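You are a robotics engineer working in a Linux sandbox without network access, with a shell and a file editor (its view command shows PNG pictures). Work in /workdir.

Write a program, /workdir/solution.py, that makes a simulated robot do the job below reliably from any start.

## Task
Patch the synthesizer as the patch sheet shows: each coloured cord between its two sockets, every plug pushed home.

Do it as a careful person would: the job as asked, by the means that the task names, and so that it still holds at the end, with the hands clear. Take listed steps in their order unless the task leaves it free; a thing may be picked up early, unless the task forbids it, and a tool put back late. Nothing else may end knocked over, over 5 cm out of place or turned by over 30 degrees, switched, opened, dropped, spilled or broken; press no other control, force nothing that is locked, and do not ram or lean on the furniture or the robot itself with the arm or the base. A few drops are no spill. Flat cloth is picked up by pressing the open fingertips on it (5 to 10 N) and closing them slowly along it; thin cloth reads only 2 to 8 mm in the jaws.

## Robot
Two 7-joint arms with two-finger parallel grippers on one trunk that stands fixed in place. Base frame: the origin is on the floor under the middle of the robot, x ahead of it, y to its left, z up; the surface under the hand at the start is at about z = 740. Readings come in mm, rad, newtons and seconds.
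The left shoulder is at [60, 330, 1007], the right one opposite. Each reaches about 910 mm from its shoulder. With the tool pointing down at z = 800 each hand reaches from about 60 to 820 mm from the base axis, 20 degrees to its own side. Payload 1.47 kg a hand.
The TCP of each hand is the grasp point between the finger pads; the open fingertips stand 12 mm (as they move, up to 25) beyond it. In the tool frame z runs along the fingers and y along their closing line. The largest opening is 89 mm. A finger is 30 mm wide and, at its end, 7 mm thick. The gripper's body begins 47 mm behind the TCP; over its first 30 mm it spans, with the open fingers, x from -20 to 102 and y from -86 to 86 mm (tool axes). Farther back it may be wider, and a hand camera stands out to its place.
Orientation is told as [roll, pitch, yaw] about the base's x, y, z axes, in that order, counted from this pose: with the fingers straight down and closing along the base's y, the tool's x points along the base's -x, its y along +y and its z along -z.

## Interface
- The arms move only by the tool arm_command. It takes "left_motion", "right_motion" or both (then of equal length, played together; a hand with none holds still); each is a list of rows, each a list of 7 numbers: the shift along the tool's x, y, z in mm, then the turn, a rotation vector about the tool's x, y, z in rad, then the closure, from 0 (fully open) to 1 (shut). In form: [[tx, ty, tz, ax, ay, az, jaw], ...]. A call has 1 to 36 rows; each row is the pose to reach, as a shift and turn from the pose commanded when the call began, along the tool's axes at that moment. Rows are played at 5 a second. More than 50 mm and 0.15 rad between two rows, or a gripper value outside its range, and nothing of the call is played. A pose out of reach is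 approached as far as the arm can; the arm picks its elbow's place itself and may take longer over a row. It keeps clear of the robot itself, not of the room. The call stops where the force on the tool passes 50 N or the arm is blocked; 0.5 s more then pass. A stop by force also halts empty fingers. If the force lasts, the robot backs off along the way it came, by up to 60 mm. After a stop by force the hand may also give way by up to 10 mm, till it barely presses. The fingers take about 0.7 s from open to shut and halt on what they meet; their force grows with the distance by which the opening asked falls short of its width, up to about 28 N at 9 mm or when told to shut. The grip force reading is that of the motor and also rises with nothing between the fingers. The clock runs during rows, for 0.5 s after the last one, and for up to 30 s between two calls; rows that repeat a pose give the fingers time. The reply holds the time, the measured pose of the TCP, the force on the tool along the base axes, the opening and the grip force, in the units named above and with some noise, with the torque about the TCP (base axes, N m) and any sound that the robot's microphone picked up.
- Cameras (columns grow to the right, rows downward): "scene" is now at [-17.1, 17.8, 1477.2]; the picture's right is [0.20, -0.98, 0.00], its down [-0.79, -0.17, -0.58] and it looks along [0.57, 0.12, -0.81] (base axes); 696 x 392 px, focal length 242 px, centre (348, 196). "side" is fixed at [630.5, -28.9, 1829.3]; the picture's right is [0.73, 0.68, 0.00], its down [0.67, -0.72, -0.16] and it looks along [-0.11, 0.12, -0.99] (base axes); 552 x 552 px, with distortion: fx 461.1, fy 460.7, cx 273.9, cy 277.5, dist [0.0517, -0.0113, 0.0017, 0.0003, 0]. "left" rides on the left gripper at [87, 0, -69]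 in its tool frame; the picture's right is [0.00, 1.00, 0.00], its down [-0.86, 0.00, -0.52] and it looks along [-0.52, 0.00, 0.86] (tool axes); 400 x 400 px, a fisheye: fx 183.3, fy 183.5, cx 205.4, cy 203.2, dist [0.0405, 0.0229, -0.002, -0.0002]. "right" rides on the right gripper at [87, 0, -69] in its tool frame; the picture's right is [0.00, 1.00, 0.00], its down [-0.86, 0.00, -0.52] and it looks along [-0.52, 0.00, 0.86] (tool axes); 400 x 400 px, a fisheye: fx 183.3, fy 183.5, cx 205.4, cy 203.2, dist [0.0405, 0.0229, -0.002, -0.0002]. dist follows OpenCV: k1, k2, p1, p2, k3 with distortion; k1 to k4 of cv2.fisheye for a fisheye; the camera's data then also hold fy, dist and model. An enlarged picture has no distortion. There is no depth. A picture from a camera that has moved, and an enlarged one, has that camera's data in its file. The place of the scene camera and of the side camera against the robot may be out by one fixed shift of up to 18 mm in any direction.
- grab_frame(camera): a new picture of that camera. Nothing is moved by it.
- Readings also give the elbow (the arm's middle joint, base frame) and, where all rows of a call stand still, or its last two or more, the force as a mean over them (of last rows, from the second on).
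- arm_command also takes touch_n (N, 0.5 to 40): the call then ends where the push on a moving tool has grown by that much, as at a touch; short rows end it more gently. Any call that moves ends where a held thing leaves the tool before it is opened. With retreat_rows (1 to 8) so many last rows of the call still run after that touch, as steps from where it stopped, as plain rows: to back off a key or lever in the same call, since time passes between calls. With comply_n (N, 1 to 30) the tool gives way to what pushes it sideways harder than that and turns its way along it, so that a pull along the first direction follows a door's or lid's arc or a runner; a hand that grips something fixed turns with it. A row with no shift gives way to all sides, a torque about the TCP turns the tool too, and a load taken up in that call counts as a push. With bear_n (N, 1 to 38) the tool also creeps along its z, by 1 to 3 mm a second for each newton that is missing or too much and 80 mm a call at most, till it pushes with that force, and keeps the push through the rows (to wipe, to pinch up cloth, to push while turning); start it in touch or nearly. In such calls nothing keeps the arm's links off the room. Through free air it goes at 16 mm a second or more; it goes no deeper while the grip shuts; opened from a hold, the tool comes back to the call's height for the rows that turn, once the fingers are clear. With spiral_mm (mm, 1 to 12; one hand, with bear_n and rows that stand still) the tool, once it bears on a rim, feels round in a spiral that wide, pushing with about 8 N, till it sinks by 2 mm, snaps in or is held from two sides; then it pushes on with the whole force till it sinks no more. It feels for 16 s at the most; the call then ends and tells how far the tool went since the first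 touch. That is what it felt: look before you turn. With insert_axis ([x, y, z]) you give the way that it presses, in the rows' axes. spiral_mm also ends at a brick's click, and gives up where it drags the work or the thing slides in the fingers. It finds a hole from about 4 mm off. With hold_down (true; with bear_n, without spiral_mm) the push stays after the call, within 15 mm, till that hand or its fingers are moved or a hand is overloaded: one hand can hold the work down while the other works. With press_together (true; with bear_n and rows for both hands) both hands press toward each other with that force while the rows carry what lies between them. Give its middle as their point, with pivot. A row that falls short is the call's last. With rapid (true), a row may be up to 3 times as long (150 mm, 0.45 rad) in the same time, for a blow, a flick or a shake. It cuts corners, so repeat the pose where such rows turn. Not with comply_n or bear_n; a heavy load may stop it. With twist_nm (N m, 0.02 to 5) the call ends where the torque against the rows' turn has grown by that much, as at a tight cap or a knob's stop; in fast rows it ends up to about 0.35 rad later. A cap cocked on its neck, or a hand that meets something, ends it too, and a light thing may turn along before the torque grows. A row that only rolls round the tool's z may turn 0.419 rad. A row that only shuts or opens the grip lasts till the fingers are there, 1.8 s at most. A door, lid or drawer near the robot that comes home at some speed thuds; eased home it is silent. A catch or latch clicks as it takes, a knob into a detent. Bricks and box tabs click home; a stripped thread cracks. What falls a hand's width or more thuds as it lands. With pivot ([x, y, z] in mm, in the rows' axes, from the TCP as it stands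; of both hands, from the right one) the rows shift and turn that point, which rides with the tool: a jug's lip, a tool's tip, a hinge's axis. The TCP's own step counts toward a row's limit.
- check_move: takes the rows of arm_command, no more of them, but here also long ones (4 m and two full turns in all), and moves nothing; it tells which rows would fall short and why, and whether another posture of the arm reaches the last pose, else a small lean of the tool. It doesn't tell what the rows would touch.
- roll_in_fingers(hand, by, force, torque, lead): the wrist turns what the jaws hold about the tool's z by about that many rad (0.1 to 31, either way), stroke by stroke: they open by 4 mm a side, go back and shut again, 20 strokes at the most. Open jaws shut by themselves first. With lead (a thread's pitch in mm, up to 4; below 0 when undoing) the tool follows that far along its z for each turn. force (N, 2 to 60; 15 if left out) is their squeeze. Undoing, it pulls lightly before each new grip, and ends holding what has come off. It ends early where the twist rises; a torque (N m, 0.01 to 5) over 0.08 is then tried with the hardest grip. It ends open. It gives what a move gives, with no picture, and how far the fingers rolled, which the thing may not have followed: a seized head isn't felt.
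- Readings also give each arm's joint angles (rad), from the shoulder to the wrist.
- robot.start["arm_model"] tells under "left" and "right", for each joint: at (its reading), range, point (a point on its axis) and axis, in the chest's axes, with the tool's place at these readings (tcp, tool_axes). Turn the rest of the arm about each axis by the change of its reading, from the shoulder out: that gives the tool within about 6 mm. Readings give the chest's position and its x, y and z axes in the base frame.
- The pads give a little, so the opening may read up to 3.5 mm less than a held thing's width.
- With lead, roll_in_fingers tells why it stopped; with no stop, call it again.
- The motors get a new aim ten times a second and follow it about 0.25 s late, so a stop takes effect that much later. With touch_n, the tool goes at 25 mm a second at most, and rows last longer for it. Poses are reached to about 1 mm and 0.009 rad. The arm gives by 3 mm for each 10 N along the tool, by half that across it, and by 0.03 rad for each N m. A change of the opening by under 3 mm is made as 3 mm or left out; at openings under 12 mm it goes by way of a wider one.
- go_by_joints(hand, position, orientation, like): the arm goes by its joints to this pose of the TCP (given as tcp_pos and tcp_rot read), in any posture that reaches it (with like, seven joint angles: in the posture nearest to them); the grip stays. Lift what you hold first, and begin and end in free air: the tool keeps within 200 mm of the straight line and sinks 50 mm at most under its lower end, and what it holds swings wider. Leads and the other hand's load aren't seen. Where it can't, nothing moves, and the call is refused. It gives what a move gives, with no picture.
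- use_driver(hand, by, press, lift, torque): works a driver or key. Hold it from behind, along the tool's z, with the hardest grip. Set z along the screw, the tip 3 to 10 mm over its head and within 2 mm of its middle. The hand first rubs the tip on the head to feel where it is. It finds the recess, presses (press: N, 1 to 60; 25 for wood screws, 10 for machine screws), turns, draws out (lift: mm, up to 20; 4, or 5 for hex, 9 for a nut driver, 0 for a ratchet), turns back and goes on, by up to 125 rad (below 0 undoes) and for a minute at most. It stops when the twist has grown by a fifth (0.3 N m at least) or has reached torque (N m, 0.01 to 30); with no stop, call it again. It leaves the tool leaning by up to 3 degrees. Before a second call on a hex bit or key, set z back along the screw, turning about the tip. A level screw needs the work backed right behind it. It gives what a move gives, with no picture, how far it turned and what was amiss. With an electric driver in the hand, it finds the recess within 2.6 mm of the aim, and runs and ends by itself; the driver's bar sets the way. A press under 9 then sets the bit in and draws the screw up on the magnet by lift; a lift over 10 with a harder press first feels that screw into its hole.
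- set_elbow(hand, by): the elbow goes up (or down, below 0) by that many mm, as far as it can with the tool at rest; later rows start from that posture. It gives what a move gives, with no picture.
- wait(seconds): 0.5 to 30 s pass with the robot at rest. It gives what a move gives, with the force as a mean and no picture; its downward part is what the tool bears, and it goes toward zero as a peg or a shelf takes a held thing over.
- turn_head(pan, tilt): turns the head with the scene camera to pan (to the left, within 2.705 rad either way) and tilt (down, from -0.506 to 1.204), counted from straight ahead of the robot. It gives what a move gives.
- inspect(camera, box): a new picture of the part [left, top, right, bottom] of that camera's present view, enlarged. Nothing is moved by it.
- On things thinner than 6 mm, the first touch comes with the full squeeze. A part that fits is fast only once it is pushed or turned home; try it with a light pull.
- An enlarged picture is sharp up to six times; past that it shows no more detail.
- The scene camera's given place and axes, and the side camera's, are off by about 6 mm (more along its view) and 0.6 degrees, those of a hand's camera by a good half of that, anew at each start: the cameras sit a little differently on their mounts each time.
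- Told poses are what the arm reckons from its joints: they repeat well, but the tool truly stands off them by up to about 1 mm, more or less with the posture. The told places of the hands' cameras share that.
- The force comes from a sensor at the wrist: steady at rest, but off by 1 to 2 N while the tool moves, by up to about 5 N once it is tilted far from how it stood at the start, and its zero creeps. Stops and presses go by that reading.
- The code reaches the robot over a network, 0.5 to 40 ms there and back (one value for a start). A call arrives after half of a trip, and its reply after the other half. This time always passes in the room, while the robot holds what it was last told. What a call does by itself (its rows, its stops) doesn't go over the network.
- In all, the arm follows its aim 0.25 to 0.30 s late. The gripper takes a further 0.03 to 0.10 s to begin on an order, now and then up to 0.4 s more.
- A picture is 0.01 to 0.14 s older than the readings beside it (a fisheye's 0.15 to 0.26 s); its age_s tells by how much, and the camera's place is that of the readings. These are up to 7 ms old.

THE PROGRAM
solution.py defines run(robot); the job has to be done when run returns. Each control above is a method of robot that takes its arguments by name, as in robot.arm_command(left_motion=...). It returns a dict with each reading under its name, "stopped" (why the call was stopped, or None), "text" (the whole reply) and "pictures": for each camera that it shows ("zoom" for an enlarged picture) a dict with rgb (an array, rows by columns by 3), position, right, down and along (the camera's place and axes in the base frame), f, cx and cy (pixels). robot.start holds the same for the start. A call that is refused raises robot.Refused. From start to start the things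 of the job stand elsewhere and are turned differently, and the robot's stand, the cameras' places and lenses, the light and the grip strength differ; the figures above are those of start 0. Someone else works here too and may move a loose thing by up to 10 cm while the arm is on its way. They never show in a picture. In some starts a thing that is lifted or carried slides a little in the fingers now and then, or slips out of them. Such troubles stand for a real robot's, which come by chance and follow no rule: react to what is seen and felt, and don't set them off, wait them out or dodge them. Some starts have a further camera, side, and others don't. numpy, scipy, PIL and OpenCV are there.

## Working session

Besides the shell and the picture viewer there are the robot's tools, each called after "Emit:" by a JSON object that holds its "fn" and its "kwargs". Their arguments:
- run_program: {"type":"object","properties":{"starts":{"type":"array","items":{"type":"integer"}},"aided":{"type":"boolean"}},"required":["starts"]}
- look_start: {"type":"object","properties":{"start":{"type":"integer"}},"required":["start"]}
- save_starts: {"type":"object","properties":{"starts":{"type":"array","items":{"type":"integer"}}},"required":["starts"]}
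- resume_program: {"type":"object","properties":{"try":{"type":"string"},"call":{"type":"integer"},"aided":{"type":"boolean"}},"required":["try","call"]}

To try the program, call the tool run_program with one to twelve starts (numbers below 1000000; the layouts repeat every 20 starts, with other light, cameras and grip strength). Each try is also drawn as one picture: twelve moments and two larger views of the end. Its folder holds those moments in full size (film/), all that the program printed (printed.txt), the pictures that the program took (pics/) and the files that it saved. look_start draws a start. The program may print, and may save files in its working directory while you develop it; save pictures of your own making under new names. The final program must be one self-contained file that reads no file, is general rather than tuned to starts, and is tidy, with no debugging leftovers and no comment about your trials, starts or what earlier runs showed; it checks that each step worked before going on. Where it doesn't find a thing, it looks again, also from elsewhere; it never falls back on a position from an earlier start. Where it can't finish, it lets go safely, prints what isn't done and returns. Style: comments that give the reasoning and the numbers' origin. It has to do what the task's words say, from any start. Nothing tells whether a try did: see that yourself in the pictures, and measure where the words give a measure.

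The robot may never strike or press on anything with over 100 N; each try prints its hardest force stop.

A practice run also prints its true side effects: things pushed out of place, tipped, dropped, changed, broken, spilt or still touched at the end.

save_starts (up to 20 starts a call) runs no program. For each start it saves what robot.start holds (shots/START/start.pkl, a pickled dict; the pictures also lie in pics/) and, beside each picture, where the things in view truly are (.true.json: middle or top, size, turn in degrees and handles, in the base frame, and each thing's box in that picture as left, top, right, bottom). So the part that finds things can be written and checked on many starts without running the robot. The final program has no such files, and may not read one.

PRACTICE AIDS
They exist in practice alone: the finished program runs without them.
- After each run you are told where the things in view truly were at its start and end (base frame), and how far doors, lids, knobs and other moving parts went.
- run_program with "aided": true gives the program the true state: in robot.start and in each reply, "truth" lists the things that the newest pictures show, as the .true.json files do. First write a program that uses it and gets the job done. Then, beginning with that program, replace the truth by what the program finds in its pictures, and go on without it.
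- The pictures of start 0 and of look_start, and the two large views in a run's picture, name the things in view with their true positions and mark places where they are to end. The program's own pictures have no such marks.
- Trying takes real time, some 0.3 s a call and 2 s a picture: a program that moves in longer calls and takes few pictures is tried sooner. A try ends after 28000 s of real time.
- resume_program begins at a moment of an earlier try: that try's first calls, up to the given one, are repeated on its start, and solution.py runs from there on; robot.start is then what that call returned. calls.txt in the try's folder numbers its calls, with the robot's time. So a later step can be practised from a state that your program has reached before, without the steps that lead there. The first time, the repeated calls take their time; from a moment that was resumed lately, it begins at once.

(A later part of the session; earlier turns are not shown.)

View /workdir/dev/a.png

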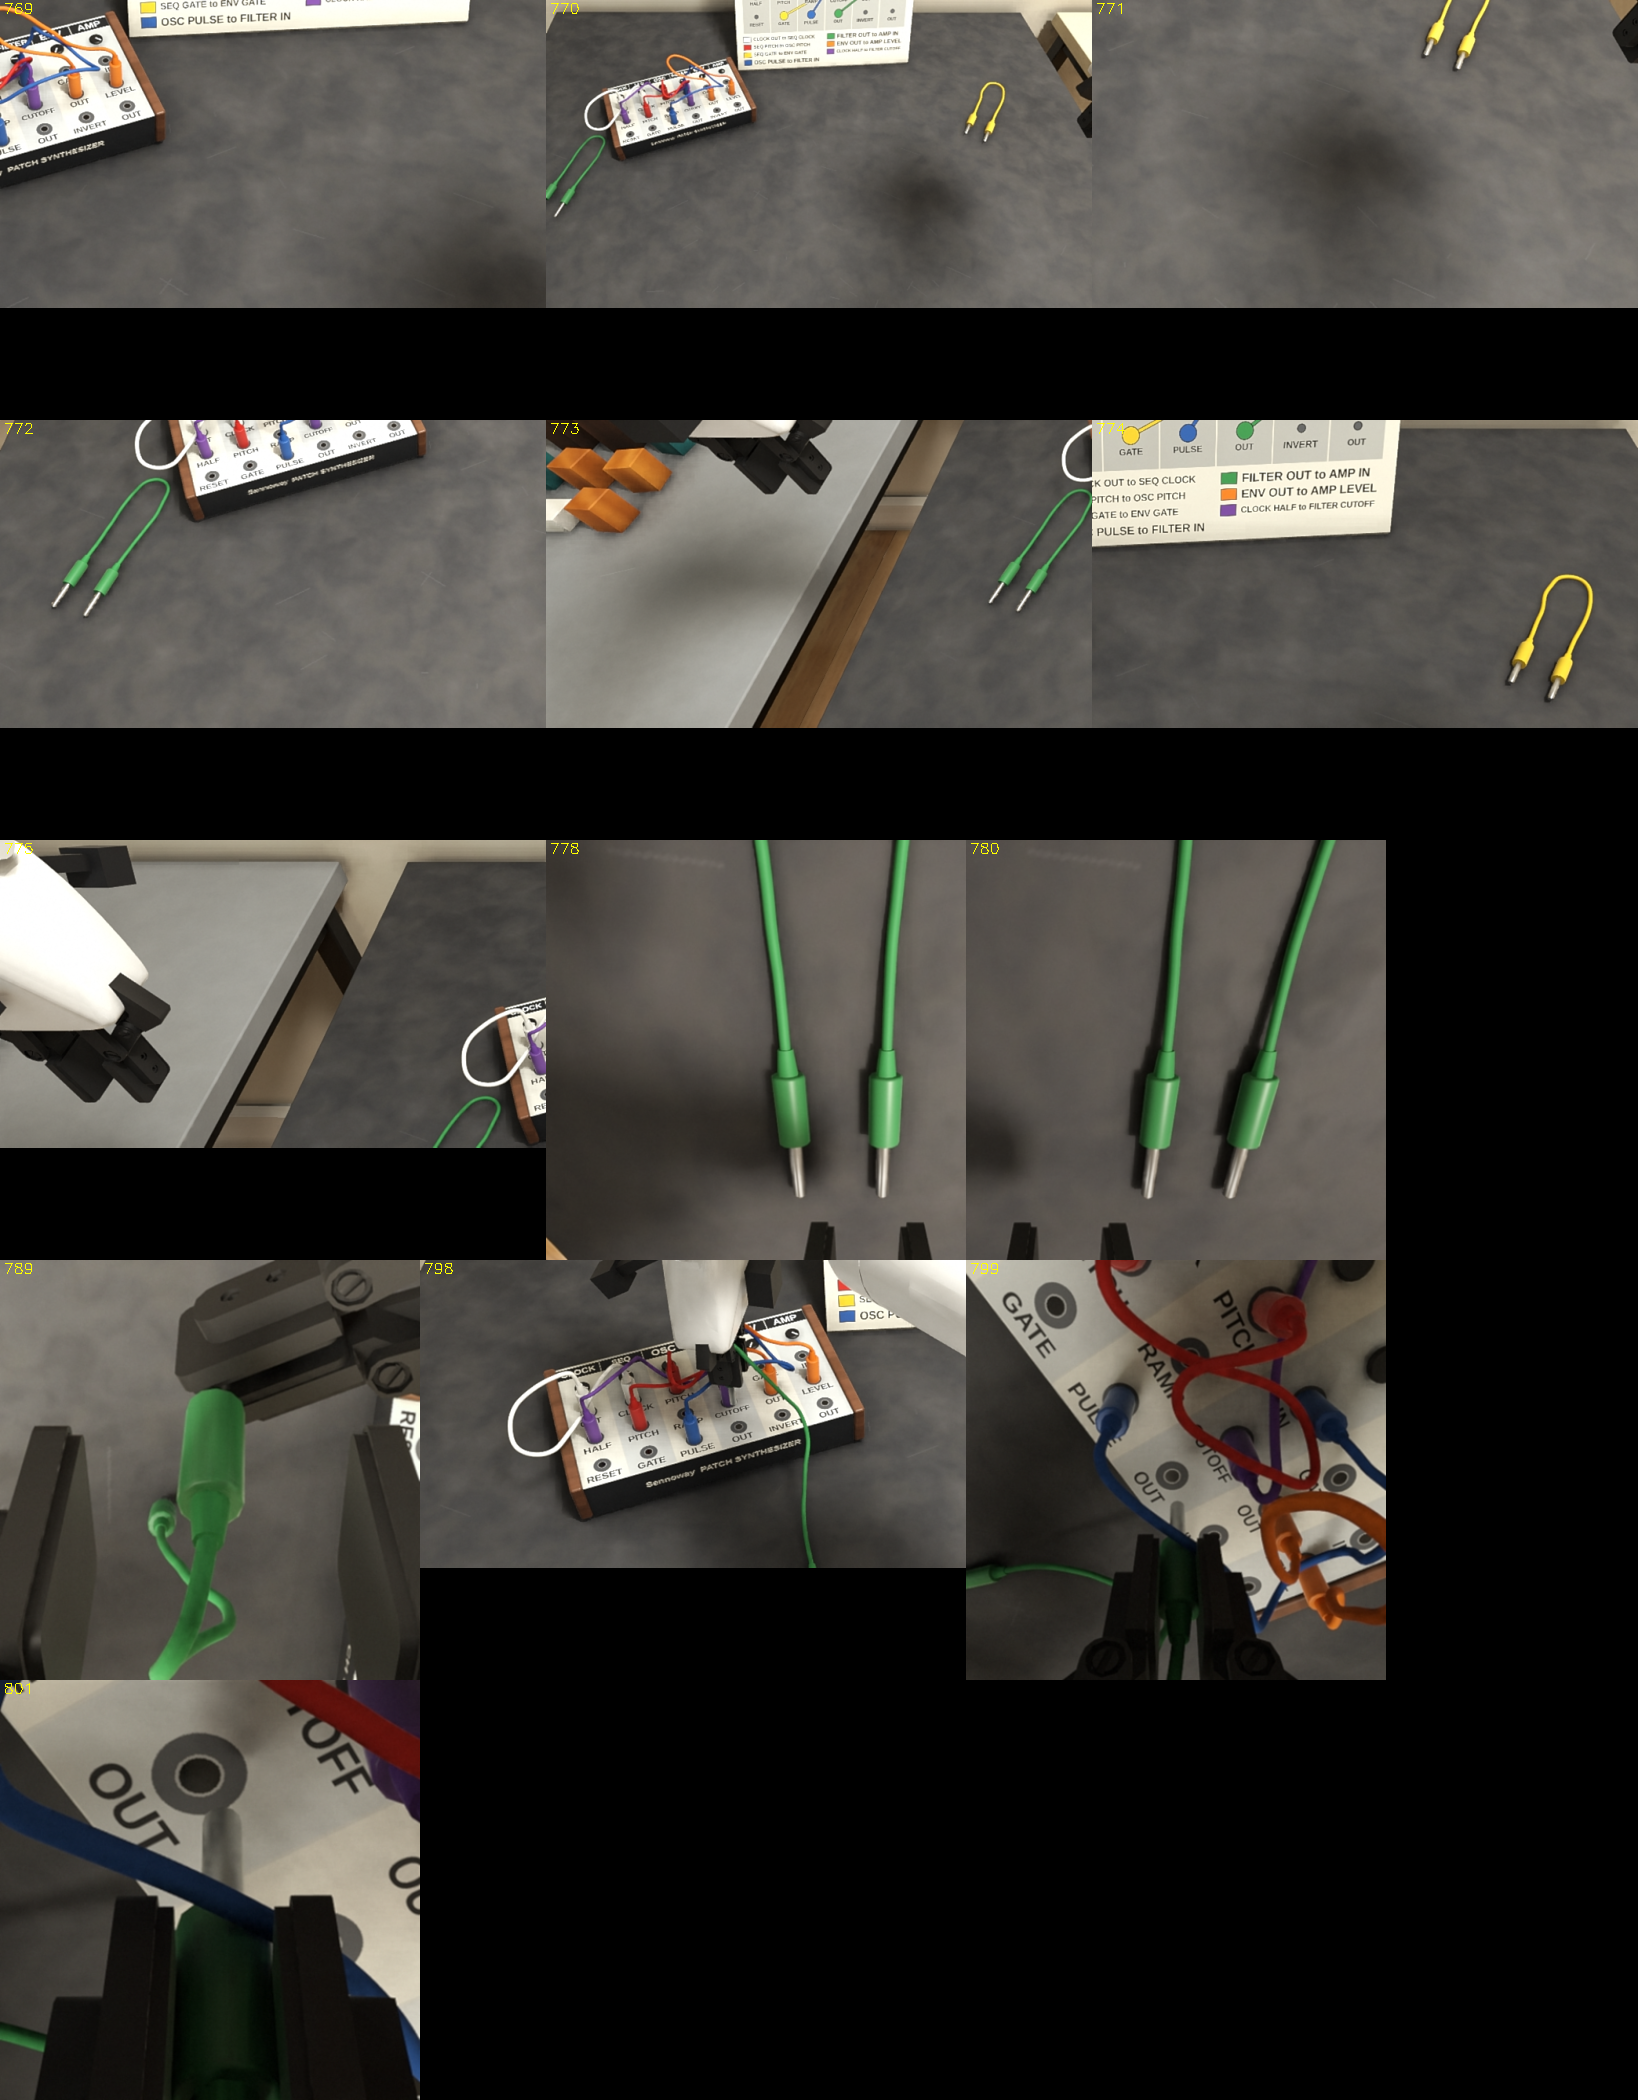

